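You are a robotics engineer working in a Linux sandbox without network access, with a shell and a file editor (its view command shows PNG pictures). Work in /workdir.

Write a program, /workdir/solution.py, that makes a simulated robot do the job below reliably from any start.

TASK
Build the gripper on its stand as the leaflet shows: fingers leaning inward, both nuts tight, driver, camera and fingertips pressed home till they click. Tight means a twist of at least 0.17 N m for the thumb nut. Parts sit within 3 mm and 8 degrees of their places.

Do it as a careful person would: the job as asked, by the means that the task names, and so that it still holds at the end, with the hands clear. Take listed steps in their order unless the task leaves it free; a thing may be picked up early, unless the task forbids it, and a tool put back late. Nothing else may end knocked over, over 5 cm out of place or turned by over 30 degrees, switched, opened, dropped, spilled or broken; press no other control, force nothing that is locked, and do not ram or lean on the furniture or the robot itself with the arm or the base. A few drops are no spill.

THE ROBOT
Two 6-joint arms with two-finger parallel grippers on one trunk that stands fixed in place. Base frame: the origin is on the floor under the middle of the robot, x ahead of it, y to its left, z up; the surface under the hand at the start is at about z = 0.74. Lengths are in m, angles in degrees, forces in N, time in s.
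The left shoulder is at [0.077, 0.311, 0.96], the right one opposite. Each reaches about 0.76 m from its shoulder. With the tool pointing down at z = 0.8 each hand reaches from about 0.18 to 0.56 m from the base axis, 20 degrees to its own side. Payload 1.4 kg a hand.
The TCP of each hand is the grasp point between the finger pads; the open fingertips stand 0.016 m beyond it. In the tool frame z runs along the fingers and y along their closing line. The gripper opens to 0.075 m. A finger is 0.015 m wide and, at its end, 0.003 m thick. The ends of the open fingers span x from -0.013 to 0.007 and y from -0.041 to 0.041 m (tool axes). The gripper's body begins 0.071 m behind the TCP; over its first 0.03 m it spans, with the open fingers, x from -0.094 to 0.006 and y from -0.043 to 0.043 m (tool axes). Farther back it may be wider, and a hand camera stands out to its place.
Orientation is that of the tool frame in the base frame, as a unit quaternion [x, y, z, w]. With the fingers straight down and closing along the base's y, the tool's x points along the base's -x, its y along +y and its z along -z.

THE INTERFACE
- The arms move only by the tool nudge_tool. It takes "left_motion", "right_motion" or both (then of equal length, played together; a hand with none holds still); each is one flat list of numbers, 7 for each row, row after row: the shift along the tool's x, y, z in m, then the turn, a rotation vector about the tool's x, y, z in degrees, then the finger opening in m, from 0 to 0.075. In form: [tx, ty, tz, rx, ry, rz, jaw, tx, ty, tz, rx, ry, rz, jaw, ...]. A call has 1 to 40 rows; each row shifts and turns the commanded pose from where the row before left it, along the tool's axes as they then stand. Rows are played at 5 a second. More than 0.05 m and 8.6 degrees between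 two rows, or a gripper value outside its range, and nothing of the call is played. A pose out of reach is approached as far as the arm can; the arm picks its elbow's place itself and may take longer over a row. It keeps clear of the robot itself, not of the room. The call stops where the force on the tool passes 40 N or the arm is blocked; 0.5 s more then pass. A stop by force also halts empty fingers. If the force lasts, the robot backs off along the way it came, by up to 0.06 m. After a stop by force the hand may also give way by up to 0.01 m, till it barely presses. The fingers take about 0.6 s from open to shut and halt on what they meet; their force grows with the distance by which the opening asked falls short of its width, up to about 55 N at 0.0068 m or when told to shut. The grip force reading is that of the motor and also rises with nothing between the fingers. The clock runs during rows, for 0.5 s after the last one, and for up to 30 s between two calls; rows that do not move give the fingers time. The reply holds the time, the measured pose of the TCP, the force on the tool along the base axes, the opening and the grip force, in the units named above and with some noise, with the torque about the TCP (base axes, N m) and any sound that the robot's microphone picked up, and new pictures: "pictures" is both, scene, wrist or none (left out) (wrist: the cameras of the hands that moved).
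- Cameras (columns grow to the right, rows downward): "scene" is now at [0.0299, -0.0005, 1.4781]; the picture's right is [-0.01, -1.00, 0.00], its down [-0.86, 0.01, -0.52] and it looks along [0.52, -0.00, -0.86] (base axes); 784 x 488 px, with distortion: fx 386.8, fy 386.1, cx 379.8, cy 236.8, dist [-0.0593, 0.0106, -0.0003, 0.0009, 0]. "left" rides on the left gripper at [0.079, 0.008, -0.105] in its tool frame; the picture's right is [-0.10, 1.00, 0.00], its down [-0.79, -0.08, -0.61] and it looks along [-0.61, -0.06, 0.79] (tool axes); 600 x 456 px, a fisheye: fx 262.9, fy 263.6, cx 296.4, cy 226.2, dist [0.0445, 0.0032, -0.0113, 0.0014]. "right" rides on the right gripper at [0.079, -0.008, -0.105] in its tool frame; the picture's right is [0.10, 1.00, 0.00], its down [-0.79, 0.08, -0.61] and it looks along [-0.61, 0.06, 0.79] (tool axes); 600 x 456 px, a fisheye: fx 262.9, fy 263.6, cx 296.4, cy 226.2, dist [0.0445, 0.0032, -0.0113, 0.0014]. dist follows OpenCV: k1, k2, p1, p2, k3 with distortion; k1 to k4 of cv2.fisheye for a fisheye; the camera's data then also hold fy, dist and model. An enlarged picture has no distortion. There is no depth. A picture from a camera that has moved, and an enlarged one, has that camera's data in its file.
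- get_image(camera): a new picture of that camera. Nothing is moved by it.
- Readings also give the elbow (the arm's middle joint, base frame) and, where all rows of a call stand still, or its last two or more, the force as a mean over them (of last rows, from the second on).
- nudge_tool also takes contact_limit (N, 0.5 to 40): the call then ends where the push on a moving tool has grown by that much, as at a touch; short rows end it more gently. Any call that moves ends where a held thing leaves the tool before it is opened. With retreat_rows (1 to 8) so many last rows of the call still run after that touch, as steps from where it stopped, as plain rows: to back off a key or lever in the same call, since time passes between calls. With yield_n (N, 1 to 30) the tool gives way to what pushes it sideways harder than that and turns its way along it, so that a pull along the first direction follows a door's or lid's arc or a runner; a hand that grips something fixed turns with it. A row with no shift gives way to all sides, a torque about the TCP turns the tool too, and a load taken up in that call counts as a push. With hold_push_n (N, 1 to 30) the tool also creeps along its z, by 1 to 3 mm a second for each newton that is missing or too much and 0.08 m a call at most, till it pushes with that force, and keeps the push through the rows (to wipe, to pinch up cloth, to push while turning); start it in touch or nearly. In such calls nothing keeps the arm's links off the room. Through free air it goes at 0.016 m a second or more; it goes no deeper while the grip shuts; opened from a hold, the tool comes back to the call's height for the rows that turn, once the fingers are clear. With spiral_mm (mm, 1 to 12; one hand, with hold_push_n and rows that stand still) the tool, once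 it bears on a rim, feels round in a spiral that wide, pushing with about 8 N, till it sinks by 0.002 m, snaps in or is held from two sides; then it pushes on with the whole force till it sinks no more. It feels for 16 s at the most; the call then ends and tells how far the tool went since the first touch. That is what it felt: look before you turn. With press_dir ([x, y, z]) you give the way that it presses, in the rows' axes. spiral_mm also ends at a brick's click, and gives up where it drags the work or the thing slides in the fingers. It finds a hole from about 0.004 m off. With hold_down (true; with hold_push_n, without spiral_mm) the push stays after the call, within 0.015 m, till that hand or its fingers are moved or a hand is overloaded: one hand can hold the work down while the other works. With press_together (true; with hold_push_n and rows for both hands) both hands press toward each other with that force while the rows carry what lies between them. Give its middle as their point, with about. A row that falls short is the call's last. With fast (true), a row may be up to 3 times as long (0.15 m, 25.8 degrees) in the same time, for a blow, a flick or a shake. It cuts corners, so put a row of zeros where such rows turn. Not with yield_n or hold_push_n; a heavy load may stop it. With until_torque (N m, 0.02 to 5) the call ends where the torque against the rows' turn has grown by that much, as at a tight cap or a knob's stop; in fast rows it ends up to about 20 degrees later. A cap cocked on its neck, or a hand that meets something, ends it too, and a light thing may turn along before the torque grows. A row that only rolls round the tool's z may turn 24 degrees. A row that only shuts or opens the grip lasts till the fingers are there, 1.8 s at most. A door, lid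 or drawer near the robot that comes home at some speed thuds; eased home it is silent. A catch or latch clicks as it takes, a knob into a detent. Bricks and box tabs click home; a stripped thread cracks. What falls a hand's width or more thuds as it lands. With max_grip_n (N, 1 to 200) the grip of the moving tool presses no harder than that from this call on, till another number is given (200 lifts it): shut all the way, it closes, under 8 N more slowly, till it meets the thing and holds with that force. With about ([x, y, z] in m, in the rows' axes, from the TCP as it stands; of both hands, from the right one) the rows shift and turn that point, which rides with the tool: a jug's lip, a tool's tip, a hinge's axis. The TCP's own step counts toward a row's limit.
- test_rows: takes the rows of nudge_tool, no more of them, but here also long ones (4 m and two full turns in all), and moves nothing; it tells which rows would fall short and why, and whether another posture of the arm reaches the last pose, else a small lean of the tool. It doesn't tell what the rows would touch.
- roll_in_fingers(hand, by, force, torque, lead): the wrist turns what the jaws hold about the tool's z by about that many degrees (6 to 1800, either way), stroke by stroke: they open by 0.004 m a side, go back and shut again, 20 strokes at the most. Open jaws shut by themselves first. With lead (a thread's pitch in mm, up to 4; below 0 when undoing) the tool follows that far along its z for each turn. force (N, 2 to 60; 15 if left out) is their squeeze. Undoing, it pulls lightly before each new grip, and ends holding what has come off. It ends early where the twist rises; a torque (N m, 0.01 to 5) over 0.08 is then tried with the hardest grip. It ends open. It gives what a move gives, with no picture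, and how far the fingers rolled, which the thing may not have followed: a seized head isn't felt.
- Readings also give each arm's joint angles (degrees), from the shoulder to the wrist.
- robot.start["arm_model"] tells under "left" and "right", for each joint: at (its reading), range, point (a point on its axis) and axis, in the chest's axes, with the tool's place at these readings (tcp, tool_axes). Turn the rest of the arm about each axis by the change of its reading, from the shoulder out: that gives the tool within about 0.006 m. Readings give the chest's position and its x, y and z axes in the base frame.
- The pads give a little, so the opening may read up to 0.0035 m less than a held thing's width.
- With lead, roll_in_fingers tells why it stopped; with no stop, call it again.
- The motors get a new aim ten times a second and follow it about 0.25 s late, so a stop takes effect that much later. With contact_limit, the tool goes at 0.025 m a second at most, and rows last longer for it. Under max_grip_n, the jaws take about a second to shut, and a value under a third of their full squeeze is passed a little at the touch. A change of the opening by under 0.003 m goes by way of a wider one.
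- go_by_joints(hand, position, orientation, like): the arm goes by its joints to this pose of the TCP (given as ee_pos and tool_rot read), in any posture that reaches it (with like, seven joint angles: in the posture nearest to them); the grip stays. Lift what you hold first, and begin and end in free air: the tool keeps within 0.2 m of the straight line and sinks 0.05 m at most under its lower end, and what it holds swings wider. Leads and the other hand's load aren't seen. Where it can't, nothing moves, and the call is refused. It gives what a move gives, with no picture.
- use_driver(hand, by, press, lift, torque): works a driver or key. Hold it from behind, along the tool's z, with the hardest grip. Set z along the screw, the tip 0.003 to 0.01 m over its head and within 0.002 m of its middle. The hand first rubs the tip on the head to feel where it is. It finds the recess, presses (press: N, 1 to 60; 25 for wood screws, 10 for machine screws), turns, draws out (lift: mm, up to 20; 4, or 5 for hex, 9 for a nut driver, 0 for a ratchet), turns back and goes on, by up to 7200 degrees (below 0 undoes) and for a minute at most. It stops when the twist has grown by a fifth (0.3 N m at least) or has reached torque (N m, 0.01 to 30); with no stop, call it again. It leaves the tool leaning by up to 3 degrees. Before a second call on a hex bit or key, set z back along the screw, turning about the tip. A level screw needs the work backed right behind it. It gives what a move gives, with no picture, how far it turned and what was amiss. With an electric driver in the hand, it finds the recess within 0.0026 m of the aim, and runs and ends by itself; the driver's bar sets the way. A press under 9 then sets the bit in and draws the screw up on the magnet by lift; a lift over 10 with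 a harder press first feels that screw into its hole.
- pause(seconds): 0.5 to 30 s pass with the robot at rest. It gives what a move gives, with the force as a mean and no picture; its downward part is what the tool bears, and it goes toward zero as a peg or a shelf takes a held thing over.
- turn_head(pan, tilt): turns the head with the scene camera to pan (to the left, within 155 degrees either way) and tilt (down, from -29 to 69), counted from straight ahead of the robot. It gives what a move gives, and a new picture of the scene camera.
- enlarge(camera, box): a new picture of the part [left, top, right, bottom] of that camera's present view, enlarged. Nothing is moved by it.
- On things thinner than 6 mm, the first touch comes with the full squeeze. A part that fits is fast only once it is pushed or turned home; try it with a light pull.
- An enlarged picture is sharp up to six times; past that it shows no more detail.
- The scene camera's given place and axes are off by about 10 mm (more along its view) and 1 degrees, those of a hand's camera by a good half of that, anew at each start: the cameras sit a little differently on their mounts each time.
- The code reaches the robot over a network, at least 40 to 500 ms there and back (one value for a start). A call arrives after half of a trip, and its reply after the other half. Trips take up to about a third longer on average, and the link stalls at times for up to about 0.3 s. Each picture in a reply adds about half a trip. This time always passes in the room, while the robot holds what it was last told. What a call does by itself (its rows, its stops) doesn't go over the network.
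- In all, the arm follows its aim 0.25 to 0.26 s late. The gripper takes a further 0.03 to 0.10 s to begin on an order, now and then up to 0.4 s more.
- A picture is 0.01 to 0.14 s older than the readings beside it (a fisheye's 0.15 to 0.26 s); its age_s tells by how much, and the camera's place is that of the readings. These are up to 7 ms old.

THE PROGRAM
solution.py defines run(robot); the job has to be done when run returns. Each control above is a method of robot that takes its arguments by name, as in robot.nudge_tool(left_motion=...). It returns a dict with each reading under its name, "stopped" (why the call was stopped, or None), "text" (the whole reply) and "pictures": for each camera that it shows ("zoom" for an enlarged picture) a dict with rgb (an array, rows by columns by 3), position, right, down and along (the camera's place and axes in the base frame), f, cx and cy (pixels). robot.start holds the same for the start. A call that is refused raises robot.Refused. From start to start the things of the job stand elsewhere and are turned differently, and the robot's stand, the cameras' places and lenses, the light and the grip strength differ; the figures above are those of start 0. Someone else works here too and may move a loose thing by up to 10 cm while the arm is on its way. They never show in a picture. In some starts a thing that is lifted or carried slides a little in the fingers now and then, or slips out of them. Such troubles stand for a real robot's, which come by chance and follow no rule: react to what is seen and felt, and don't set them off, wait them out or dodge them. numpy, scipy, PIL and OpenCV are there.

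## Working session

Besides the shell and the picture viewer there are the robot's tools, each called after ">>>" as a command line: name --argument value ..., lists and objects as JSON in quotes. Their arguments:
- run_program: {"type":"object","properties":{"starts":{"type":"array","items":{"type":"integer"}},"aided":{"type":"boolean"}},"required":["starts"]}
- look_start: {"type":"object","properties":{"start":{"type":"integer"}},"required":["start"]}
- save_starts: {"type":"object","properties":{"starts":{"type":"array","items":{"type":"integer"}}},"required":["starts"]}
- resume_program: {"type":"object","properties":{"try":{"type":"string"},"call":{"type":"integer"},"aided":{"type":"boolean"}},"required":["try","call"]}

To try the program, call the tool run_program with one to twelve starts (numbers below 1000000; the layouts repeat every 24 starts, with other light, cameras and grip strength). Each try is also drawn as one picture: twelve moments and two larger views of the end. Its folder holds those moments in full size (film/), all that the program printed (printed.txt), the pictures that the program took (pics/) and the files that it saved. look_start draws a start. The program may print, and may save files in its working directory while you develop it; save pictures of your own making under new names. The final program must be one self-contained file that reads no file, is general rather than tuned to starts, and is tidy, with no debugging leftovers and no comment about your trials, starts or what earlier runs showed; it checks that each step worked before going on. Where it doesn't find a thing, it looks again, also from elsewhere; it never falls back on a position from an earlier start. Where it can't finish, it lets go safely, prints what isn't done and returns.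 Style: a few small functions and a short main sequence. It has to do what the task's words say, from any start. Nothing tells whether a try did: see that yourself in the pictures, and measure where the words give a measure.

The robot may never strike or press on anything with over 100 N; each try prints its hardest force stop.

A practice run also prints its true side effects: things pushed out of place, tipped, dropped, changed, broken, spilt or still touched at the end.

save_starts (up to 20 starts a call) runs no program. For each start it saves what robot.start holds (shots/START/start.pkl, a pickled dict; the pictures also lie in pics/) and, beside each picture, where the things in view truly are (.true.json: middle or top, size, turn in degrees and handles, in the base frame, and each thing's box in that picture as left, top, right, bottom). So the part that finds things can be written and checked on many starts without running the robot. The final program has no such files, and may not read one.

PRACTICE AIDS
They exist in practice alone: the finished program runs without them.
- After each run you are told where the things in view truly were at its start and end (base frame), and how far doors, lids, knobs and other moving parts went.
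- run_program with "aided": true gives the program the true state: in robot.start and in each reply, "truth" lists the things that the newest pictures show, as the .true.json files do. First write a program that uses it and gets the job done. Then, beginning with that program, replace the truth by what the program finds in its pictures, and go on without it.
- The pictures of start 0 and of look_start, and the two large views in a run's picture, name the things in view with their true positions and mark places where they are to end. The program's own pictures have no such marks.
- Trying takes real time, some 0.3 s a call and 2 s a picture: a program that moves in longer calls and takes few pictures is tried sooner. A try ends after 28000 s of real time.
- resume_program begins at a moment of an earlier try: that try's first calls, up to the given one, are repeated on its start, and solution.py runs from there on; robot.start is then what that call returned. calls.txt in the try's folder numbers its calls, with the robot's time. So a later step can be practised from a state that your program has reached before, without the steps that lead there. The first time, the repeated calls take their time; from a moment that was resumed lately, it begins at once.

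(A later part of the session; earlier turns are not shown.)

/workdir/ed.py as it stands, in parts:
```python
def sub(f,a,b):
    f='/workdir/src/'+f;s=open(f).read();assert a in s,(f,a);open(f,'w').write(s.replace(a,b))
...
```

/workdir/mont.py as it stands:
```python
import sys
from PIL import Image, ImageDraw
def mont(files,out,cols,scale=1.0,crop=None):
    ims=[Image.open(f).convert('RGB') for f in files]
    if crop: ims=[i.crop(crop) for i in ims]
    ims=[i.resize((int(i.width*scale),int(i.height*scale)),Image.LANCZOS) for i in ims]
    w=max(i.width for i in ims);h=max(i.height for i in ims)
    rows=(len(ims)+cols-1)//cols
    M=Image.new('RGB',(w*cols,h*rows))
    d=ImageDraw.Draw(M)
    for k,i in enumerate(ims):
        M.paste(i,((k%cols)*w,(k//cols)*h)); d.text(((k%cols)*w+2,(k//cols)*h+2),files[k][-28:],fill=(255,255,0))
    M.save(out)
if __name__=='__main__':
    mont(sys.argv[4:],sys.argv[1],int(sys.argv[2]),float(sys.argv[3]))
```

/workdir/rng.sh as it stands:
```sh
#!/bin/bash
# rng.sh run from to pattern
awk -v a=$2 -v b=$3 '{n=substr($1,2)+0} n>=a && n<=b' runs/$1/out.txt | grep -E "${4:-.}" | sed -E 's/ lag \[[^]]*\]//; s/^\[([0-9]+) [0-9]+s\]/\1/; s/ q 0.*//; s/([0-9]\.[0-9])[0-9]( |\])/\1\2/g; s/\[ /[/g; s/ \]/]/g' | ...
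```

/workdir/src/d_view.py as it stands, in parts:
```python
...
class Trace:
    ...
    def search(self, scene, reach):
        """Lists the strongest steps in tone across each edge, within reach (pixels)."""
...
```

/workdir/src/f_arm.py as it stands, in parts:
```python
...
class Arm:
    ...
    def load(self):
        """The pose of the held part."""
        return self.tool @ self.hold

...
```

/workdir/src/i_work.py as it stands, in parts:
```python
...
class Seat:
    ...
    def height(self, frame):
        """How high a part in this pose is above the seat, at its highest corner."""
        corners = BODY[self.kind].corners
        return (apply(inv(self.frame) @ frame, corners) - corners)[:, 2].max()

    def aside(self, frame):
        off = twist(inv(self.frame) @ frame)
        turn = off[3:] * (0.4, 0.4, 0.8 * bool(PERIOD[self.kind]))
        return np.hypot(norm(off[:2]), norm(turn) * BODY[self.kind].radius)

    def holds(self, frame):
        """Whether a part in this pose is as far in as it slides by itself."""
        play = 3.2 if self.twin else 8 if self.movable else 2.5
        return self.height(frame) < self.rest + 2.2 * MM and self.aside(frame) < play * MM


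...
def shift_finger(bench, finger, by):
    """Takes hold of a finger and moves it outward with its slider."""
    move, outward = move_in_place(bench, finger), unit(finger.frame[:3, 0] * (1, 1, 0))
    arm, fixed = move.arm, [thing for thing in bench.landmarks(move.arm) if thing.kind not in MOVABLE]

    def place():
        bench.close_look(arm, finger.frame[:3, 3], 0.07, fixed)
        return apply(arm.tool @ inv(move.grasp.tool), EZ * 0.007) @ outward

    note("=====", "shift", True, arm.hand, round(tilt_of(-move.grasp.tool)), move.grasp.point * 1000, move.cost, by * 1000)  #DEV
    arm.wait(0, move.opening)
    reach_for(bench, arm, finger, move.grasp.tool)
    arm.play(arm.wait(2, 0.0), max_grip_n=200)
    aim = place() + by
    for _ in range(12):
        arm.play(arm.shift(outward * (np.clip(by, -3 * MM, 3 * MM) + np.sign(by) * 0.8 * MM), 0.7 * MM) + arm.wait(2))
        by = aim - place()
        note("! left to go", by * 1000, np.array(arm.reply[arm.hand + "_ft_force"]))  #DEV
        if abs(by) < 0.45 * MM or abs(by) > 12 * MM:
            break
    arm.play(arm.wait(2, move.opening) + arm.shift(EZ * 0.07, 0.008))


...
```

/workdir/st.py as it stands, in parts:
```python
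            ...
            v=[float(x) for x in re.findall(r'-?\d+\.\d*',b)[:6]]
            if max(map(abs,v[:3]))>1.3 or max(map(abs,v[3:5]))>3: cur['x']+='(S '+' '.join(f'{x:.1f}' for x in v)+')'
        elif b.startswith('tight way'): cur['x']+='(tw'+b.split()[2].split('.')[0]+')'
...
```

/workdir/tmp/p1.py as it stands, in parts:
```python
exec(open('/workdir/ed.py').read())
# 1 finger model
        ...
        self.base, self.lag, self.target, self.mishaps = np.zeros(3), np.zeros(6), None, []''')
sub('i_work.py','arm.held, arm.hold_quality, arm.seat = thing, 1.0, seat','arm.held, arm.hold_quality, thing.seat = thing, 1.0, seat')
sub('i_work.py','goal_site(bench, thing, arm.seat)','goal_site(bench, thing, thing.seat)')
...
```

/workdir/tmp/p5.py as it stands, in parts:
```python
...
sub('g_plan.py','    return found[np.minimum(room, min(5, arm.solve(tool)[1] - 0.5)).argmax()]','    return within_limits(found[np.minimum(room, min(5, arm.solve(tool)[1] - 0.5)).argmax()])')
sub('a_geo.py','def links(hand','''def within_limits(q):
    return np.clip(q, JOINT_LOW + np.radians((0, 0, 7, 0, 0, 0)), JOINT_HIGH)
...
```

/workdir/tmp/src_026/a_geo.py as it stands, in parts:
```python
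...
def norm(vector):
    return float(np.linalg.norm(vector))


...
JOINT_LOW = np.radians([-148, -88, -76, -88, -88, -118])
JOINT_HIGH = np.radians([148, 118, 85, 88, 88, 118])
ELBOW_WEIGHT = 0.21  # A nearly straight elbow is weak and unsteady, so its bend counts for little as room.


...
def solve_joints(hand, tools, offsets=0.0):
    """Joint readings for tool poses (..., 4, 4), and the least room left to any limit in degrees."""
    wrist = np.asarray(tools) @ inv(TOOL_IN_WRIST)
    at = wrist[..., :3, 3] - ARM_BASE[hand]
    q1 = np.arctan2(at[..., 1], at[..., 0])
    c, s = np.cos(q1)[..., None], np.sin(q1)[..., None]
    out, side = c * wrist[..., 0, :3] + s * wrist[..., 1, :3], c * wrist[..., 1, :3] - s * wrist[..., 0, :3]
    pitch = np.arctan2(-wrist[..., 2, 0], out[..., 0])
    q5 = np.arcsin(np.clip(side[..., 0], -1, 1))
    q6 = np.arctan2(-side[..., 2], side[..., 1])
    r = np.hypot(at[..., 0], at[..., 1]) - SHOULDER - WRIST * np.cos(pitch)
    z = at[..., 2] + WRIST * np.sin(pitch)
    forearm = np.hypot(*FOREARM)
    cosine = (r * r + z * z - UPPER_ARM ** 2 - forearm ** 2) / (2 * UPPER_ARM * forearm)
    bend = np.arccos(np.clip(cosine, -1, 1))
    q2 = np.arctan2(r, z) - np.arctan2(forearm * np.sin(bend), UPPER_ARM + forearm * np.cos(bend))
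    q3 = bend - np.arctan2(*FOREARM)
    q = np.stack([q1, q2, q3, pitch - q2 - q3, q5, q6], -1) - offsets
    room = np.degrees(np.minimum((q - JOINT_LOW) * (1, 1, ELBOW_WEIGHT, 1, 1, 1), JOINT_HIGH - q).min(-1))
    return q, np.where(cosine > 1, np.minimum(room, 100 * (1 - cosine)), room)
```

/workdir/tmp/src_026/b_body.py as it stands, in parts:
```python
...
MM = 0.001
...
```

```bash
cd /workdir && W=170 N=40 ./rng.sh 027_start57 60 80 | grep -v "^[0-9]* search"; awk '$1>=64 && $1<=69' runs/027_start57/raw.txt | sed -E 's/right_[a-z_ ]*: [^|]*\|//g; s/chest.*//' | cut -c1-520
```

```text
60 fix 25 left zoom 0.6 [0.2 -0.5 -0.0] [-0.0 0.0 -0.0]
60 held firm 0.7 [0.1 0.0 -0.1] [0.0 0.0 0.] -0.4 64.45
60 put 2 [0.5 -0.1 0.0] [-0.1 -0.1 -0.2] b 45 F [0.9 -3.2 0.5]
62 fix 26 left zoom 0.7 [0.6 -1.4 0.5] [0.2 0.0 0.0]
62 seat motor 0.8 [-0.1 -0.1 -0.1] [0.0 -0.0 -0.0] -0.2 111.95
62 SEAT [-0.1 0.0 -0.1] [0.0 -0.0 -0.0] b 38 F [-0.1 -0.4 -3.1]
63 ===== channel True left 38 [-18. 0. 10.] 55.7 3.3 skew 0.00
64 fix 27 left fisheye 0.7 [-0.5 -0.5 1.2] [-0.1 0.1 -0.1]
64 refit channel [-0.8 0.1 0.] 0.0 -0.0 0.8 240.90
64 pick 0 [-2.6 -1.6 25.2] [-0.0 0.3 0.7] b 141 F [0.8 -0.8 3.5]
65 fix 28 left fisheye 0.6 [0.0 0.6 0.1] [-0.1 0.0 0.2]
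65 refit channel [-0.6 0.1 -0.] 0.0 0.1 0.7 165.35
65 pick 1 [-0.6 2.4 -1.0] [0.2 0.5 0.1] b 142 F [-13. -5.3 23.7]
66 fix 29 left fisheye 0.6 [0.4 0.3 -0.2] [0.0 -0.0 -0.1]
66 refit channel [-0. 0.0 -0.] 0.0 0.0 0.7 143.05
66 pick 1 [0.4 0.5 -1.1] [-0.0 0.0 -0.0] b 142 F [-10.9 -5.7 27.9]
67 >> nudge_tool ['stopped in row 1 (left hand): the force on the tool passed its limit at 42 N (the readings are from after the stop); the commanded pose is now the mea'
67 TROUBLE stopped in row 1 (left hand): the force on the tool passed its limit at 42 N (the readings are from after the stop); the commanded pose is now the measured one
70 ! moved channel 38 to [358. 372.] tilt 0
72 ===== channel True left 38 [-18. 0. 10.] 55.7 5.7 skew 0.00
73 fix 30 left fisheye 0.5 [0.6 0.3 0.7] [0.0 -0.0 0.1]
73 refit channel [-0.3 0.1 -0.] 0.0 -0.0 0.2 -136.45
73 fix 31 left fisheye 0.2 [-5.7 -5.0 -0.9] [0. 0.2 -0.2]
73 pick 0 [-0.7 1.0 23.5] [0.3 0.8 0.8] b 141 F [-0.3 -0.7 4.7]
73 TROUBLE the channel is not where it was
78 fix 32 left fisheye 0.7 [-2.2 -0.0 0.3] [0.1 0.2 0.0]
79 fix 33 left zoom 0.0 [0. 0. 0.] [0. 0. 0.]
79 ! identify channel 0.7 [367.8 373.2 747.8] [0. 0. 1.] ([0.358, 0.372, 0.748], 0)
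79 ===== channel True left 34 [0. 0. 10.] 55.7 6.2 skew 0.00
80 fix 34 left fisheye 0.7 [0.4 -0.0 0.3] [0.2 0.0 -0.1]
80 refit channel [0.0 -0.1 0.] -0.2 -0.1 0.8 244.90
80 pick 0 [-2.3 1.5 32.8] [0.4 0.7 0.8] b 131 F [0. -1.3 3.5]
64 nudge_tool {'left_motion': 37, 'pictures': 'wrist'} time: 142.1 | left_ee_pos: [0.3274, 0.3698, 0.7932] | left_tool_rot: [0.052, 0.936, -0.001, 0.348] | left_ft_force: [0.8, -0.8, 3.5] | left_wrist_torque: [-0.02, 0.08, 0.1] | left_width: 0.072 | left_gripper_force: 0.0 | left_joint angles: [-20.5, 2.6, 0.0, 160.9, -21.7, 74.8, -21.4] | left_elbow: [0.09, 0.311, 1.2241] |         left joints allow a turn about the tool's z of: [100.0, -150.0] | 
65 nudge_tool {'left_motion': 10, 'pictures': 'wrist'} time: 145.4 | left_ee_pos: [0.3266, 0.3747, 0.7653] | left_tool_rot: [0.056, 0.937, -0.002, 0.344] | left_ft_force: [-13.0, -5.3, 23.7] | left_wrist_torque: [0.66, 0.19, 0.5] | left_width: 0.0715 | left_gripper_force: 0.0 | left_joint angles: [-21.8, 12.9, 0.0, 161.5, -31.9, 73.9, -23.2] | left_elbow: [0.1331, 0.329, 1.2169] |         left joints allow a turn about the tool's z of: [90.0, -150.0] | 
66 nudge_tool {'left_motion': 9, 'pictures': 'wrist'} time: 148.5 | left_ee_pos: [0.3283, 0.3729, 0.7651] | left_tool_rot: [0.058, 0.935, -0.002, 0.349] | left_ft_force: [-10.9, -5.7, 27.9] | left_wrist_torque: [0.62, 0.38, 0.47] | left_width: 0.0715 | left_gripper_force: 0.1 | left_joint angles: [-21.5, 13.3, 0.0, 161.8, -33.2, 73.7, -23.0] | left_elbow: [0.1351, 0.3301, 1.217] |         left joints allow a turn about the tool's z of: [100.0, -150.0] | 
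67 nudge_tool {'left_motion': 1, 'max_grip_n': 200, 'pictures': 'wrist'} time: 150.9 | left_ee_pos: [0.3733, 0.3755, 0.7615] | left_tool_rot: [0.065, 0.954, -0.028, 0.292] | left_ft_force: [-15.4, -1.2, 31.3] | left_mean force: [-11.85, -3.56, 25.22] | left_wrist_torque: [0.72, 0.14, 0.35] | left_width: 0.0559 | left_gripper_force: 6.1 | left_joint angles: [-18.4, 20.2, 0.0, 144.6, -15.7, 74.9, -22.0] | left_elbow: [0.1651, 0.3352, 1.2079] |          left joints allow a turn about the tool's z of: [100.0, -150.0] |
68 nudge_tool {'left_motion': 1} time: 152.1 | left_ee_pos: [0.366, 0.3741, 0.7663] | left_tool_rot: [0.073, 0.936, -0.018, 0.344] | left_ft_force: [-0.8, -2.9, 6.0] | left_mean force: [-0.88, -2.16, 4.04] | left_wrist_torque: [0.2, 0.01, 0.08] | left_width: 0.0679 | left_gripper_force: 0.0 | left_joint angles: [-19.5, 17.7, 0.0, 152.2, -27.0, 72.9, -22.7] | left_elbow: [0.1552, 0.3341, 1.211] |          left joints allow a turn about the tool's z of: [100.0, -150.0] | 
69 nudge_tool {'left_motion': 10} time: 154.8 | left_ee_pos: [0.3584, 0.3732, 0.8071] | left_tool_rot: [0.07, 0.939, -0.015, 0.337] | left_ft_force: [0.2, 0.2, -4.6] | left_wrist_torque: [0.01, -0.1, -0.02] | left_width: 0.0681 | left_gripper_force: 0.1 | left_joint angles: [-19.5, 5.0, 0.0, 151.1, -12.5, 73.7, -22.7] | left_elbow: [0.1009, 0.314, 1.2231] |         left joints allow a turn about the tool's z of: [100.0, -150.0] | 
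```

```bash
cd /workdir && a=$(grep -m1 "===== finger" runs/027_start53/out.txt | sed -E 's/^\[([0-9]+).*/\1/'); W=140 N=70 ./rng.sh 027_start53 $a $((a+75)) "=====|put|SEAT|riders|seat|hold"
```

```text
414 riders 132 0.8 sr-15.7 sr+16.6 true sr-15.3 sr+16.7
414 ===== finger True right 10 [-2. 0. 32.] 21.2 0.0 skew 0.00
417 hold [1.9 0.0 0.9 0.2 0.4 -0.8] -0.90
420 seat slider 0.7 [-0.3 -0.0 0.] [-0.0 0.3 0.0] 0.0 35.15
420 put 0 [1.1 0.6 28.2] [-0.2 -0.4 0.9] b 64 F [-0.2 -0.6 2.2]
422 seat slider 0.7 [-0.1 -0.0 0.] [-0.0 -0.0 -0.0] 0.0 12.00
422 put 1 [-2.5 0.3 16.2] [0.2 0.2 -0.1] b 66 F [0.1 -1.2 2.]
424 seat slider 0.8 [-0.6 -0.3 -0.] [-0.8 2.2 0.5] 0.0 24.65
424 put 1 [1.3 0.4 17.6] [-2.3 0.1 -0.6] b 65 F [0.9 0.1 1.7]
426 seat slider 0.6 [-0.0 -0. -0.] [-0.0 -0.0 0.0] 0.0 8.45
426 put 1 [-0.8 -0.6 15.7] [-0.1 0.1 -0.0] b 66 F [2.5 0.5 1.6]
428 put 2 [0.1 -1.0 10.8] [-0.1 -0.1 -0.0] b 67 F [0.4 0.1 1.8]
430 put 2 [0.1 -0.7 1.4] [-0.1 -0.1 -0.0] b 69 F [-0.1 -0.5 1.9]
432 put 2 [0.0 -0.8 0.3] [-0.1 -0.1 -0.1] b 69 F [-1.1 -0.2 4.1]
434 seat finger 0.8 [0.7 0.2 1.5] [0.7 -3.8 -0.0] -0.3 129.05
434 SEAT [-0.0 -1.4 1.5] [-3.8 0.8 -0.0] b 58 F [1.4 0.3 -3.1]
437 riders 145 0.7 fr+32.0 sr-15.8 sr+16.5 true fr+31.7 sr-16.3 sr+16.7
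437 ===== finger True right 10 [-2. 0. 32.] 21.2 0.0 skew 0.00
440 hold [0.7 -0.3 -1.7 0.1 -0.5 1.9] -0.70
443 seat slider 0.6 [-0.3 -0.0 0.] [-0. 0. 0.0] -0.0 18.60
443 put 0 [-1.0 1.8 23.9] [1.3 0.5 0.7] b 66 F [4.2 0.6 0.7]
445 seat slider 0.7 [0.0 -0.0 0.] [-0.0 -0.2 -0.0] -0.1 17.10
445 put 1 [0.1 -0.6 20.0] [0.2 0.0 0.0] b 67 F [1.6 -0.6 2.4]
447 put 2 [0.2 -0.6 10.8] [-0.1 -0.1 0.2] b 69 F [-0.4 -1. 2.3]
449 put 2 [0.3 0.1 1.7] [-0.1 -0.2 0.2] b 70 F [-0.9 -1.3 1.9]
451 put 2 [0.4 -0.0 0.5] [-0.2 -0.2 0.2] b 70 F [1.4 -0.5 6.1]
453 seat finger 0.6 [-1.8 0.1 1.6] [0.5 -2.8 -0.2] -0.2 71.00
453 SEAT [1.1 1.5 1.7] [-2.7 0.6 -0.2] b 60 F [1. 0.2 -2.7]
456 riders 156 0.8 fr+29.4 sr-15.8 sr+16.5 true fr+29.7 sr-16.3 sr+16.7
456 ===== finger True right 10 [-2. 0. 32.] 21.2 0.0 skew 0.00
460 hold [1.8 -0.3 -0.8 -0.0 -0.1 0.6] -0.90
463 seat slider 0.7 [-0.3 0.3 0.] [0.5 -1.2 -0.6] -0.0 22.00
463 put 0 [-2.4 -2.6 25.6] [-1.5 1.3 1.2] b 65 F [-3.3 -1.5 -0.7]
465 seat slider 0.7 [2.1 0.2 0.] [-0.4 0.0 0.6] -0.1 18.80
465 put 1 [0.0 -0.0 16.] [0.1 0.0 0.3] b 68 F [4.7 1.7 0.5]
467 seat slider 0.9 [3.4 0.2 -0.] [-0.6 -0.0 0.6] 0.0 24.05
467 put 2 [2.3 3.5 13.3] [-0.3 -0.8 -0.8] b 69 F [1.3 -0.3 2.2]
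469 put 3 [-0.7 1.3 7.9] [-0.4 0.2 -0.6] b 69 F [1.8 0.7 -3.3]
471 put 2 [0.0 1.2 1.7] [-0.4 -0.1 -0.7] b 70 F [-1.6 -0.2 2.1]
473 put 3 [0.3 0.7 0.5] [-0.1 -0.2 -0.8] b 70 F [-7.1 -1.8 1.6]
475 seat finger 0.7 [-0.1 -0.1 1.5] [0.7 -0.3 -0.3] -0.2 122.45
475 SEAT [0.1 0.6 1.5] [-0.6 -0.5 -0.4] b 61 F [1. 0.6 -2.5]
478 riders 169 0.7 fr+34.0 sr-16.2 sr+19.3 true fr+32.7 sr-16.3 sr+17.7
481 riders 170 0.7 fr+32.9 sr-16.2 sr+18.0 true fr+32.7 sr-16.3 sr+17.7
481 ===== finger True right 18 [-2. 0. 32.] 21.2 0.1 skew 0.00
484 hold [0.8 -0.1 0.0 -0.3 0.2 0.3] -0.90
488 seat slider 0.8 [-0.1 -0.0 -0.] [0.0 -0.1 0.0] -0.0 38.80
488 put 0 [-0.4 -0.2 28.9] [0.1 -0.3 0.7] b 60 F [-0.2 -1.4 2.]
```

```bash
cd /workdir && for r in 12 13 57; do grep -A1 "seat finger " runs/027_start$r/out.txt | grep SEAT | cut -c1-70; done; rm -f tmp/m.png; python mont.py tmp/m.png 2 1 runs/027_start57/f27.jpg runs/027_start57/f29.jpg
```

```text
[541 1483s] SEAT [-1.24 0.66 0.43] [ 0.61 0.39 -0.31] lag [-0.1 -0.1 0
[564 1541s] SEAT [-0.28 0.26 0.49] [ 1.93 -1.17 -0.24] lag [-0.1 -0.2 
[468 1376s] SEAT [0.13 0.17 0.87] [ 0.1 0.17 -0.15] lag [-0. -0.7 0.4 
[492 1437s] SEAT [0.14 0.22 0.58] [ 0.06 0.08 -0.59] lag [-0. -0.2 -0.
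[524 1550s] SEAT [-0.1 -0.38 0.43] [0.04 0.34 0.02] lag [ 0. -0.3 -0.3
[548 1620s] SEAT [-0.28 0.01 0.56] [-0.24 0.21 0.03] lag [-0.1 -0.2 0.
```

View /workdir/tmp/m.png

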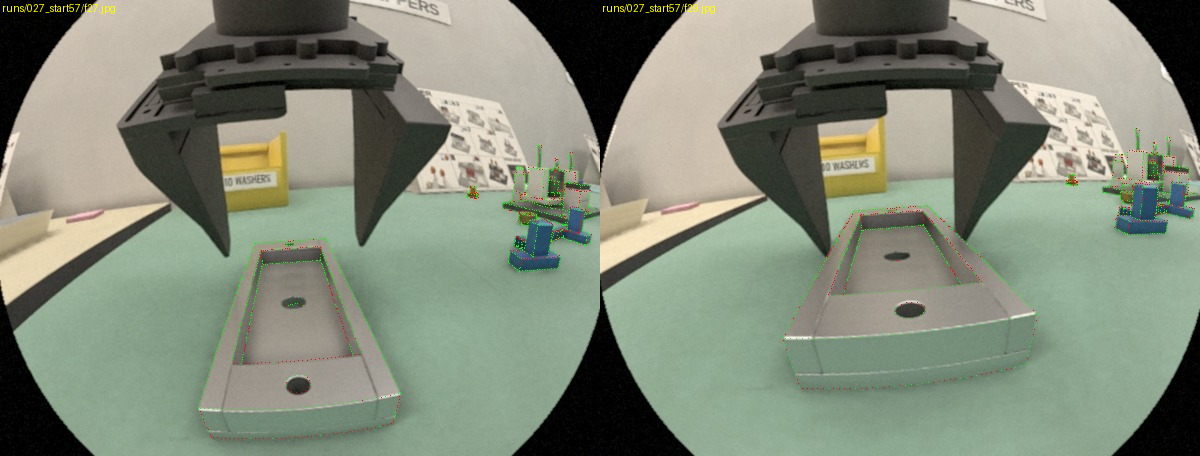

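```bash
cd /workdir && grep -E "pick [01]" runs/027_start57/out.txt | awk '{n=substr($1,2)+0} n>=64 && n<=84' | cut -c1-170; echo; grep -hE "pick 1" runs/02[3-7]*/out.txt | python -c "
import sys,re
for l in sys.stdin:
    F=[float(x) for x in re.search(r'F \[(.*?)\]',l)[1].split()]
    if F[2]>13: print(l.strip()[:165])
" | head -30; python - <<'EOF'
import pickle
s=pickle.load(open('/workdir/shots/0/start.pkl','rb'))
print([ (j['range'] if isinstance(j,dict) else j) for j in s['arm_model']['left']['joints']] if 'joints' in s['arm_model']['left'] else s['arm_model']['left'].keys())
EOF
```

```text
[64 142s] pick 0 [-2.64 -1.69 25.29] [-0.04 0.39 0.77] lag [ 0.2 0.3 -0. -0.8 -0.7 0.6] b 141 F [ 0.8 -0.8 3.5] q 0.71
[65 145s] pick 1 [-0.65 2.45 -1.04] [0.2 0.52 0.18] lag [-0.1 0.7 -0.1 -1.5 -0.6 0.8] b 142 F [-13. -5.3 23.7] q 0.67
[66 148s] pick 1 [ 0.45 0.56 -1.17] [-0.08 0.05 -0.09] lag [ 0. 0.4 -0.2 -0.7 -0.7 0.8] b 142 F [-10.9 -5.7 27.9] q 0.67
[73 169s] pick 0 [-0.72 1.06 23.54] [0.34 0.8 0.81] lag [ 0.1 0.2 0.3 -1.1 -0.7 0.7] b 141 F [-0.3 -0.7 4.7] q 0.29
[80 202s] pick 0 [-2.32 1.57 32.86] [0.42 0.74 0.86] lag [ 0.1 0.1 0.2 -0.7 -0.6 0.5] b 131 F [ 0. -1.3 3.5] q 0.74
[81 205s] pick 1 [ 0.76 -0.21 0.72] [-0.12 -0.17 0.01] lag [ 0. 0.2 0.2 -0.8 -0.7 0.5] b 133 F [ 0.6 -0.5 3.6] q 0.72

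[190 425s] pick 1 [-2.39 -1.52 -0.56] [ 0.06 0.13 -0.65] lag [ 0.2 0.5 0. -0.9 -0.6 0.2] b 136 F [-5.5 0.4 15.2] q 0.90
[191 428s] pick 1 [ 0.11 1.33 -0.53] [ 0.15 0.15 -0.05] lag [ 0.2 0.4 0.1 -0.8 -0.8 0.2] b 136 F [-6.6 0.1 18.5] q 0.91
[191 515s] pick 1 [-1.85 0.4 0.44] [-0.13 0.25 0.04] lag [ 0.2 0.7 0.1 -1.4 -0.7 0.8] b 128 F [-2.6 -3.7 16.2] q 0.85
[197 502s] pick 1 [-0.4 1.13 1.26] [0.02 0.16 0.42] lag [ 0.2 0.5 -0. -1.2 -0.9 0.8] b 125 F [-5.6 -3.2 16.7] q 0.78
[65 145s] pick 1 [-0.65 2.45 -1.04] [0.2 0.52 0.18] lag [-0.1 0.7 -0.1 -1.5 -0.6 0.8] b 142 F [-13. -5.3 23.7] q 0.67
[66 148s] pick 1 [ 0.45 0.56 -1.17] [-0.08 0.05 -0.09] lag [ 0. 0.4 -0.2 -0.7 -0.7 0.8] b 142 F [-10.9 -5.7 27.9] q 0.67
dict_keys(['at', 'range', 'point', 'axis', 'slides', 'tcp', 'tool_axes'])
```

```bash
cd /workdir && cat > tmp/fb.py <<'EOF'
import re,glob,numpy as np
D=[]
for f in glob.glob('runs/02[1-7]*/raw.txt'):
    for l in open(f):
        for h in ('left','right'):
            if h+'_motion' in l[:60]:
                F=eval(re.search(h+r'_ft_force: (\[.*?\])',l)[1]);q=eval(re.search(h+r'_joint angles: (\[.*?\])',l)[1])
                D.append((q[3]-14,np.linalg.norm(F)))
D=np.array(D)
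for a in list(range(0,110,20))+list(range(110,150,4)):
    s=D[(D[:,0]>=a)&(D[:,0]<a+(20 if a<110 else 4)),1]
    if len(s): print(a,len(s),np.percentile(s,[50,90,100]).round(1))
EOF
python tmp/fb.py
```

```text
0 34 [ 6.1 12.5 14.7]
20 1079 [ 9.9 12.6 18.1]
40 3566 [ 4.9 10.2 27.1]
60 1936 [ 4.1  9.  25.7]
80 1159 [ 3.9  6.3 18.2]
100 266 [ 3.7  6.3 26.7]
110 47 [ 3.6  5.8 10.3]
114 37 [ 4.   7.5 13.1]
118 46 [ 3.8  5.9 13.5]
122 45 [ 3.8  5.5 17.9]
126 48 [ 3.6  6.4 20. ]
130 30 [ 4.   5.  34.9]
134 31 [ 4.2 10.6 19.6]
138 19 [3.4 4.9 6.7]
142 8 [ 4.8  9.3 15.1]
146 7 [ 4.1 28.7 30.5]
```

```bash
cd /workdir && cat > tmp/p2.py <<'EOF'
exec(open('/workdir/ed.py').read())
sub('a_geo.py','[148, 118, 85, 88, 88, 118]','[148, 118, 70, 88, 88, 118]')
sub('a_geo.py','''ELBOW_WEIGHT = 0.21  # A nearly straight elbow is weak and unsteady, so its bend counts for little as room.
''','''# The elbow's room counts for less: nearly straight it is unsteady, and folded up it makes friction read as a great force.
LOW_WEIGHT, HIGH_WEIGHT = (1, 1, 0.21, 1, 1, 1), (1, 1, 0.5, 1, 1, 1)
''')
sub('a_geo.py','np.minimum((q - JOINT_LOW) * (1, 1, ELBOW_WEIGHT, 1, 1, 1), JOINT_HIGH - q)','np.minimum((q - JOINT_LOW) * LOW_WEIGHT, (JOINT_HIGH - q) * HIGH_WEIGHT)')
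sub('i_work.py','''        return self.height(frame) < self.rest + 2.2 * MM and self.aside(frame) < play * MM''','''        slack = 4 if self.kind == "finger" else 2.2
        return self.height(frame) < self.rest + slack * MM and self.aside(frame) < play * MM''')
sub('i_work.py','abs(by) < 0.45 * MM','abs(by) < 0.6 * MM')
EOF
python tmp/p2.py && ./mk.sh
```

```text
2168 solution.py
```

>>> run_program --starts '[14,15,16,19,21,22,23]' --aided true

```text
start 14: the program ran to its end; ended at 1925 s after 708 calls; force stops 0; side effects: none; picture: runs/028_start14/film.png
truly, at the start (base frame, m): gear motor middle [0.38, 0.124, 0.772], turned 174.0 degrees; guide channel middle [0.512, 0.445, 0.748], turned 85.0 degrees; pinion middle [0.326, 0.165, 0.751], turned -132.0 degrees; slotted cover middle [0.317, -0.324, 0.744], turned 74.0 degrees; toothed slider middle [0.319, 0.285, 0.757], turned 109.0 degrees; gripper finger middle [0.373, -0.195, 0.774], turned 81.0 degrees; toothed slider middle [0.403, 0.539, 0.757], turned -15.0 degrees; gripper finger middle [0.525, -0.168, 0.774], turned 84.0 degrees; motor driver middle [0.311, -0.021, 0.756], turned -86.0 degrees; thumb nut middle [0.592, -0.202, 0.747], turned 15.0 degrees; rubber fingertip middle [0.458, -0.066, 0.753], turned 146.0 degrees; thumb nut middle [0.568, 0.08, 0.747], turned -21.0 degrees; rubber fingertip middle [0.391, -0.255, 0.753], turned 23.0 degrees; palm camera middle [0.454, 0.259, 0.754], turned -45.0 degrees
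truly, at the end (base frame, m): gear motor middle [0.485, 0.05, 0.798], turned 111.0 degrees; guide channel middle [0.485, 0.05, 0.818], turned -90.0 degrees; pinion middle [0.485, 0.05, 0.826], turned -29.0 degrees; slotted cover middle [0.485, 0.05, 0.83], turned 90.0 degrees; toothed slider middle [0.486, 0.067, 0.833], turned 90.0 degrees; gripper finger middle [0.486, 0.018, 0.87], turned -90.0 degrees; toothed slider middle [0.486, 0.031, 0.833], turned -90.0 degrees; gripper finger middle [0.486, 0.08, 0.87], turned 90.0 degrees; motor driver middle [0.485, 0.087, 0.783], turned -91.0 degrees; thumb nut middle [0.485, 0.116, 0.841], turned -30.0 degrees; rubber fingertip middle [0.485, 0.069, 0.907], turned 90.0 degrees; thumb nut middle [0.485, -0.016, 0.841], turned -144.0 degrees; rubber fingertip middle [0.486, 0.028, 0.903], turned 90.0 degrees; palm camera middle [0.454, 0.259, 0.754], turned -45.0 degrees
trouble: the nut is not where it was
trouble: the fingertip is not to be seen in its seat
trouble: no fingertip is in sight and within reach
trouble: no fingertip is in sight and within reach
trouble: no fingertip is in sight and within reach
trouble: no fingertip is in sight and within reach
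trouble: no fingertip is in sight and within reach
trouble: no fingertip is in sight and within reach
trouble: no fingertip is in sight and within reach
Given up, as no fingertip is in sight and within reach. Not done: fingertip, camera, centring.

start 15: the program ran to its end; ended at 1894 s after 680 calls; force stops 0; side effects: none; picture: runs/028_start15/film.png
truly, at the start (base frame, m): gear motor middle [0.409, 0.206, 0.772], turned 122.0 degrees; guide channel middle [0.326, 0.416, 0.748], turned -35.0 degrees; pinion middle [0.494, 0.203, 0.751], turned -78.0 degrees; slotted cover middle [0.343, -0.245, 0.744], turned 168.0 degrees; toothed slider middle [0.333, 0.048, 0.757], turned 178.0 degrees; gripper finger middle [0.532, -0.335, 0.774], turned -23.0 degrees; toothed slider middle [0.547, 0.427, 0.757], turned 155.0 degrees; gripper finger middle [0.433, -0.161, 0.774], turned 39.0 degrees; motor driver middle [0.346, 0.125, 0.756], turned -16.0 degrees; thumb nut middle [0.618, 0.066, 0.747], turned -71.0 degrees; rubber fingertip middle [0.306, -0.04, 0.753], turned -80.0 degrees; thumb nut middle [0.555, -0.403, 0.747], turned -60.0 degrees; rubber fingertip middle [0.483, -0.095, 0.753], turned 56.0 degrees; palm camera middle [0.463, 0.272, 0.754], turned 114.0 degrees
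truly, at the end (base frame, m): gear motor middle [0.485, 0.05, 0.798], turned 62.0 degrees; guide channel middle [0.485, 0.05, 0.818], turned -90.0 degrees; pinion middle [0.485, 0.05, 0.826], turned -67.0 degrees; slotted cover middle [0.485, 0.05, 0.83], turned 90.0 degrees; toothed slider middle [0.485, 0.032, 0.833], turned -91.0 degrees; gripper finger middle [0.485, 0.019, 0.87], turned -91.0 degrees; toothed slider middle [0.486, 0.068, 0.833], turned 89.0 degrees; gripper finger middle [0.486, 0.081, 0.87], turned 89.0 degrees; motor driver middle [0.485, 0.087, 0.783], turned -90.0 degrees; thumb nut middle [0.485, 0.116, 0.841], turned -143.0 degrees; rubber fingertip middle [0.485, 0.03, 0.903], turned -92.0 degrees; thumb nut middle [0.485, -0.016, 0.841], turned -39.0 degrees; rubber fingertip middle [0.486, 0.07, 0.903], turned 89.0 degrees; palm camera middle [0.439, 0.05, 0.799], turned 91.0 degrees
trouble: the arm fell short of its way
trouble: the fingertip does not go into its seat
The gripper is built.

start 16: the program ran to its end; ended at 1826 s after 631 calls; force stops 0; side effects: none; picture: runs/028_start16/film.png
truly, at the start (base frame, m): gear motor middle [0.541, 0.453, 0.772], turned 91.0 degrees; guide channel middle [0.336, 0.371, 0.748], turned -86.0 degrees; pinion middle [0.501, -0.126, 0.751], turned 89.0 degrees; slotted cover middle [0.408, -0.463, 0.744], turned -48.0 degrees; toothed slider middle [0.287, 0.001, 0.757], turned 1.0 degrees; gripper finger middle [0.526, -0.23, 0.774], turned 157.0 degrees; toothed slider middle [0.334, 0.121, 0.757], turned 22.0 degrees; gripper finger middle [0.691, -0.311, 0.774], turned -34.0 degrees; motor driver middle [0.577, 0.042, 0.756], turned -39.0 degrees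; thumb nut middle [0.307, -0.149, 0.747], turned 110.0 degrees; rubber fingertip middle [0.613, 0.151, 0.753], turned 177.0 degrees; thumb nut middle [0.556, -0.306, 0.747], turned 10.0 degrees; rubber fingertip middle [0.351, -0.156, 0.753], turned -91.0 degrees; palm camera middle [0.361, -0.013, 0.754], turned 29.0 degrees
truly, at the end (base frame, m): gear motor middle [0.485, 0.0, 0.798], turned 31.0 degrees; guide channel middle [0.485, 0.0, 0.818], turned -90.0 degrees; pinion middle [0.485, 0.0, 0.826], turned 50.0 degrees; slotted cover middle [0.484, 0.0, 0.83], turned 90.0 degrees; toothed slider middle [0.485, -0.017, 0.833], turned -91.0 degrees; gripper finger middle [0.485, -0.03, 0.87], turned -91.0 degrees; gripper finger middle [0.486, 0.031, 0.87], turned 90.0 degrees; motor driver middle [0.485, 0.037, 0.783], turned -90.0 degrees; thumb nut middle [0.485, 0.066, 0.841], turned 73.0 degrees; rubber fingertip middle [0.485, 0.022, 0.904], turned 89.0 degrees; thumb nut middle [0.485, -0.066, 0.841], turned 55.0 degrees; rubber fingertip middle [0.485, -0.019, 0.903], turned -91.0 degrees; palm camera middle [0.439, 0.0, 0.799], turned 90.0 degrees
trouble: the channel slipped out of the fingers
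trouble: the slider is not where it was
trouble: the arm fell short of its way
The gripper is built.

start 19: the program ran to its end; ended at 2068 s after 715 calls; force stops 0; side effects: none; picture: runs/028_start19/film.png
truly, at the start (base frame, m): gear motor middle [0.468, -0.275, 0.772], turned -162.0 degrees; guide channel middle [0.441, 0.099, 0.748], turned -90.0 degrees; pinion middle [0.554, 0.174, 0.751], turned -115.0 degrees; slotted cover middle [0.337, -0.17, 0.744], turned 123.0 degrees; toothed slider middle [0.337, 0.004, 0.757], turned 154.0 degrees; gripper finger middle [0.625, -0.264, 0.774], turned -25.0 degrees; toothed slider middle [0.336, 0.119, 0.757], turned -169.0 degrees; gripper finger middle [0.512, -0.413, 0.774], turned -26.0 degrees; motor driver middle [0.586, -0.206, 0.756], turned 69.0 degrees; thumb nut middle [0.525, -0.281, 0.747], turned 126.0 degrees; rubber fingertip middle [0.577, 0.049, 0.753], turned 54.0 degrees; thumb nut middle [0.446, -0.444, 0.747], turned 82.0 degrees; rubber fingertip middle [0.413, -0.294, 0.753], turned -156.0 degrees; palm camera middle [0.46, 0.283, 0.754], turned -111.0 degrees
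truly, at the end (base frame, m): gear motor middle [0.485, -0.099, 0.798], turned -113.0 degrees; guide channel middle [0.485, -0.1, 0.818], turned -90.0 degrees; pinion middle [0.485, -0.1, 0.826], turned -136.0 degrees; slotted cover middle [0.485, -0.099, 0.83], turned 90.0 degrees; toothed slider middle [0.485, -0.117, 0.833], turned -90.0 degrees; gripper finger middle [0.486, -0.069, 0.87], turned 89.0 degrees; gripper finger middle [0.486, -0.13, 0.87], turned -90.0 degrees; motor driver middle [0.485, -0.063, 0.783], turned 90.0 degrees; thumb nut middle [0.485, -0.166, 0.841], turned -110.0 degrees; rubber fingertip middle [0.486, -0.08, 0.903], turned 89.0 degrees; thumb nut middle [0.485, -0.034, 0.841], turned 105.0 degrees; rubber fingertip middle [0.486, -0.12, 0.903], turned -91.0 degrees; palm camera middle [0.439, -0.1, 0.799], turned -90.0 degrees
trouble: the arm fell short of its way
The gripper is built.

start 21: the program ran to its end; ended at 1633 s after 588 calls; force stops 0; side effects: none; picture: runs/028_start21/film.png
truly, at the start (base frame, m): gear motor middle [0.35, 0.393, 0.772], turned -89.0 degrees; guide channel middle [0.348, 0.498, 0.748], turned -147.0 degrees; pinion middle [0.344, 0.124, 0.751], turned 131.0 degrees; slotted cover middle [0.342, -0.226, 0.744], turned -61.0 degrees; toothed slider middle [0.521, 0.252, 0.757], turned 105.0 degrees; gripper finger middle [0.633, -0.106, 0.774], turned -103.0 degrees; toothed slider middle [0.416, 0.214, 0.757], turned -41.0 degrees; gripper finger middle [0.529, -0.316, 0.774], turned -36.0 degrees; motor driver middle [0.59, 0.33, 0.756], turned -41.0 degrees; thumb nut middle [0.574, 0.065, 0.747], turned 60.0 degrees; rubber fingertip middle [0.299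, -0.066, 0.753], turned -155.0 degrees; thumb nut middle [0.573, -0.014, 0.747], turned 95.0 degrees; rubber fingertip middle [0.288, 0.061, 0.753], turned -126.0 degrees; palm camera middle [0.315, 0.268, 0.754], turned 15.0 degrees
truly, at the end (base frame, m): gear motor middle [0.435, 0.05, 0.798], turned -180.0 degrees; guide channel middle [0.435, 0.05, 0.818], turned 90.0 degrees; pinion middle [0.435, 0.05, 0.826], turned 151.0 degrees; slotted cover middle [0.435, 0.05, 0.83], turned 90.0 degrees; toothed slider middle [0.436, 0.067, 0.833], turned 89.0 degrees; gripper finger middle [0.436, 0.08, 0.87], turned 89.0 degrees; toothed slider middle [0.435, 0.032, 0.833], turned -90.0 degrees; gripper finger middle [0.435, 0.019, 0.87], turned -90.0 degrees; motor driver middle [0.435, 0.087, 0.783], turned -90.0 degrees; thumb nut middle [0.435, -0.016, 0.841], turned -23.0 degrees; rubber fingertip middle [0.435, 0.029, 0.903], turned -90.0 degrees; thumb nut middle [0.435, 0.116, 0.841], turned 83.0 degrees; rubber fingertip middle [0.436, 0.07, 0.903], turned 89.0 degrees; palm camera middle [0.389, 0.05, 0.799], turned 90.0 degrees
The gripper is built.

start 22: the program ran to its end; ended at 2236 s after 689 calls; force stops 0; side effects: none; picture: runs/028_start22/film.png
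truly, at the start (base frame, m): gear motor middle [0.365, -0.12, 0.772], turned 166.0 degrees; guide channel middle [0.397, 0.36, 0.748], turned 6.0 degrees; pinion middle [0.561, 0.122, 0.751], turned -134.0 degrees; slotted cover middle [0.471, -0.422, 0.744], turned -88.0 degrees; toothed slider middle [0.609, 0.06, 0.757], turned -171.0 degrees; gripper finger middle [0.592, -0.011, 0.774], turned 174.0 degrees; toothed slider middle [0.435, 0.117, 0.757], turned -105.0 degrees; gripper finger middle [0.548, -0.208, 0.774], turned -103.0 degrees; motor driver middle [0.461, -0.188, 0.756], turned -56.0 degrees; thumb nut middle [0.267, 0.063, 0.747], turned -116.0 degrees; rubber fingertip middle [0.354, -0.403, 0.753], turned 28.0 degrees; thumb nut middle [0.653, -0.029, 0.747], turned 19.0 degrees; rubber fingertip middle [0.287, -0.174, 0.753], turned 154.0 degrees; palm camera middle [0.629, 0.121, 0.754], turned 175.0 degrees
truly, at the end (base frame, m): gear motor middle [0.485, -0.05, 0.798], turned -146.0 degrees; guide channel middle [0.485, -0.051, 0.818], turned -90.0 degrees; pinion middle [0.485, -0.05, 0.826], turned -135.0 degrees; slotted cover middle [0.485, -0.05, 0.83], turned 90.0 degrees; gripper finger middle [0.486, -0.019, 0.87], turned 89.0 degrees; toothed slider middle [0.485, -0.068, 0.833], turned -89.0 degrees; gripper finger middle [0.485, -0.081, 0.87], turned -89.0 degrees; motor driver middle [0.485, -0.013, 0.783], turned 90.0 degrees; thumb nut middle [0.485, -0.116, 0.841], turned 68.0 degrees; rubber fingertip middle [0.485, -0.071, 0.903], turned 91.0 degrees; thumb nut middle [0.485, 0.016, 0.841], turned -76.0 degrees; rubber fingertip middle [0.486, -0.029, 0.903], turned -91.0 degrees; palm camera middle [0.439,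 -0.05, 0.799], turned 89.0 degrees
trouble: the nut is not where it was
The gripper is built.

start 23: the program ran to its end; ended at 1916 s after 587 calls; force stops 0; side effects: none; picture: runs/028_start23/film.png
truly, at the start (base frame, m): gear motor middle [0.281, 0.066, 0.772], turned -90.0 degrees; guide channel middle [0.414, 0.311, 0.748], turned -135.0 degrees; pinion middle [0.57, 0.208, 0.751], turned 30.0 degrees; slotted cover middle [0.378, -0.296, 0.744], turned -95.0 degrees; toothed slider middle [0.575, 0.011, 0.757], turned 167.0 degrees; gripper finger middle [0.471, -0.142, 0.774], turned 155.0 degrees; toothed slider middle [0.283, 0.467, 0.757], turned 33.0 degrees; gripper finger middle [0.546, -0.098, 0.774], turned 14.0 degrees; motor driver middle [0.461, 0.174, 0.756], turned 172.0 degrees; thumb nut middle [0.259, -0.051, 0.747], turned -81.0 degrees; rubber fingertip middle [0.554, -0.198, 0.753], turned 41.0 degrees; thumb nut middle [0.505, 0.006, 0.747], turned -146.0 degrees; rubber fingertip middle [0.529, -0.405, 0.753], turned -161.0 degrees; palm camera middle [0.271, 0.145, 0.754], turned -129.0 degrees
truly, at the end (base frame, m): gear motor middle [0.435, 0.0, 0.798], turned -45.0 degrees; guide channel middle [0.435, 0.0, 0.818], turned 90.0 degrees; pinion middle [0.435, 0.0, 0.826], turned 10.0 degrees; slotted cover middle [0.435, 0.0, 0.83], turned -90.0 degrees; toothed slider middle [0.435, 0.017, 0.833], turned 91.0 degrees; gripper finger middle [0.435, -0.031, 0.87], turned -90.0 degrees; toothed slider middle [0.435, -0.018, 0.833], turned -90.0 degrees; gripper finger middle [0.435, 0.03, 0.87], turned 91.0 degrees; motor driver middle [0.435, 0.037, 0.783], turned 90.0 degrees; thumb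 nut middle [0.435, -0.066, 0.841], turned -103.0 degrees; rubber fingertip middle [0.435, 0.02, 0.903], turned 91.0 degrees; thumb nut middle [0.435, 0.066, 0.841], turned -40.0 degrees; rubber fingertip middle [0.435, -0.022, 0.903], turned -91.0 degrees; palm camera middle [0.389, 0.0, 0.799], turned 90.0 degrees
The gripper is built.
```

```bash
cd /workdir && sed -i "s/note(\"! left to go\"/note(\"left to go\"/" src/i_work.py && sed -i "s/if max(map(abs,v\[:3\]))>1.3 or max(map(abs,v\[3:5\]))>3:/if cur['n'][:3]!='nut' and (max(map(abs,v[:3]))>(4.5 if cur['n'][:4]=='fint' else 1.8) or max(map(abs,v[3:5]))>4):/" st.py && python st.py 028 | sed -E 's/<[0-9]+ ! left to go[^>]*>/./g; s/(<[0-9]+ TROUBLE no fingertip[^>]*>)+/<no tip>/' | cut -c1-1000
```

```text
028_start14 nutL26:k2<29 ! down nut [340. 80.] 0> driL10:k1h2s1w1p1* motL18:k2h2s2 chalL22:k2h5s6w3 pinL0:k2h3s2 sliL22:k2h4s2 sliL10:k1h2s2 covR38:k1h2s4 nutR22:<203 ! moved nut 52 to [308. 119.] tilt 0><204 TROUBLE the nut is not where it was><210 ! identify nut 0.72 [308.35 124.45 747. ] [0. 0. 1.] ([0.308, 0.119, 0.747], 0)> nutR22:k1h2s1tttttttTT nutR38:k1h3s2ttttTT finR10:k1<511 ! down finger [ 382. -123.] 0><515 ! moved finger 70 to [ 380. -125.] tilt 0> finL30:k1h1s2(S -2.2 3.4 -0.5 -1.9 0.7 -0.5) finL34:k2h5s2 finR42:k1h3s3w3 fintR34:k2h6s1p5* fintR46:k1h2s3w2p5<663 TROUBLE the fingertip is not to be seen in its seat><no tip><708 NOT DONE no fingertip is in sight and within reach> END 1924s real 2262

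028_start15 driL10:k2h2s1p1* motL18:k1h2s2 chalL22:k1h2s5w1 pinL0:k2h1s2 sliL22:k2h3s3 sliL18:k1h2s2 covL46:k2h2s4w1(tw-7)(tw-8) nutR22:k2h6s1ttttttt<329 >> nudge_tool ["right hand out of reach, approached as far as the arm can: row 1 (row 1: the arm can't take that pose from this po><329 TROUBLE the arm fell short of its way>TT nutL38:k1h3s2tttttTT finR34:k1h4s2w1 finL34:k2h1s3 fintL34:k2h2s2p2* fintR50:k1h5s5w9<609 TROUBLE the fingertip does not go into its seat><610 ! down fingertip [380. 80.] 0> fintL22:k1h2s1p5* camL38:k2h2s1p1* shiL34:k2.. END 1893s real 2187

028_start16 driL30:k2h2s1p1* motL22:k2h3s2 chalL30:k2<67 >> nudge_tool ['stopped in row 4 (left hand): the held thing left the tool; the commanded pose is now the measured one']><67 TROUBLE the channel slipped out of the fingers><69 ! moved channel 4 to [340. 371.] tilt 0><75 ! identify channel 0.86 [336.86 369.79 747.8 ] [0. 0. 1.] ([0.34, 0.371, 0.748], 0)> chalL26:k2h2s5w1 pinR22:k2h4s2w2 sliR22:k2h1s2 sliL22:<148 ! moved slider 96 to [410. 179.] tilt 0><148 TROUBLE the slider is not where it was><154 ! identify slider 0.87 [406.57 179.84 757.5 ] [0. 0. 1.] ([0.41, 0.179, 0.757], 0)> sliL22:k1h2s2w1 covR30:k2h3s3 nutR18:k1h3s2tttttt<323 >> nudge_tool ["right hand out of reach, approached as far as the arm can: row 1 (row 1: the arm can't take that pose from this po><323 TROUBLE the arm fell short of its way>TT nutL18:k1h1s1tTT finR30:k1h3s2 finR46:k1h3s2 fintR26:k2h3s2p5* fintL38:k2h3s1p5(S 0.1 0.1 4.6 1.4 0.4 -0.1) fintL34:k2p4* camL38:k2h3s1w1p1* shiL34:k3... END 1825s real 2086

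028_start19 driR22:k2h6s1p1* motR10:k2h3s2 chalR30:k2h5s7w2 pinL34:k3h2s3 sliR10:k1h14s7w8 sliR18:k1h3s2w1 covR18:k2h6s6w3 nutR10:k2h3s2ttTT nutR22:k1h2s1ttTT finR18:k2h1s3w1 finR30:k2h2s2 fintR18:k1h2s1w1p3* fintL46:k1h2s1p6<639 TROUBLE the arm fell short of its way>* camL38:k2h5s2p1* shiR26:k2. shiR26:k2..... END 2067s real 2240

028_start21 driL18:k3h3s2p1* motL10:k2h1s2 chalL10:k2h1s4w2 pinL0:k2h2s2 sliL18:k2h5s2 sliL10:k2h1s2 covR26:k2h3s3w2 nutL26:k1h4s2ttttTT nutR34:k1h3s2tttttttTT finR26:k1h3s2 finR46:k1<462 ! down finger [303. 2.] 0> finL10:k2h2s3 fintL18:k1h1s1p2* fintL18:k2h4s2w1p5* camL38:k1h2s1p1* shiL26:k2... END 1632s real 1883

028_start22 driR18:k2h2s2p1* motR18:k2h3s2 chalL34:k2h2s5w2 pinL30:k2h2s2 sliR26:k1h4s2 sliL34:k1h4s2w1 covR22:k1h1s4w4 nutR0:k2h1s1w1ttTT nutR46:<334 ! moved nut 89 to [613. 51.] tilt 0><334 TROUBLE the nut is not where it was><341 ! identify nut 0.68 [619.24 50.06 747. ] [0. 0. 1.] ([0.613, 0.051, 0.747], 0)> nutL34:k2h2s2ttttttttTT finR22:k1h3s2 finR46:k1h3s3w1 fintR22:k1h2s1p4* fintL38:k1h3s2p5 fintR30:k3p2* camL38:k2<627 ! down camera [500. 120.] 0> camL38:k1h4s2p1* shiR38:k2.. shiR26:k2.. END 2235s real 2372

028_start23 nutL22:k1<26 ! down nut [300. -0.] 0> driL10:k2h4s2p1<32 ! moved nut 77 to [301. 14.] tilt 0>* motL18:k2h1s2 chalL18:k1h3s5 pinL0:k2h2s2 sliL22:k2h3s3 sliR34:k1h2s2w1 covR18:k1h2s3 nutR10:k1h1s2ttttTT nutL10:k1h3s2tTT finR18:k1h1s2 finR26:k2h1s3 fintR22:k1h1s2w1p4* fintR30:k1h2s1p1* camR34:k3h8s3w5p1* shiR30:k1..... END 1915s real 2117
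```

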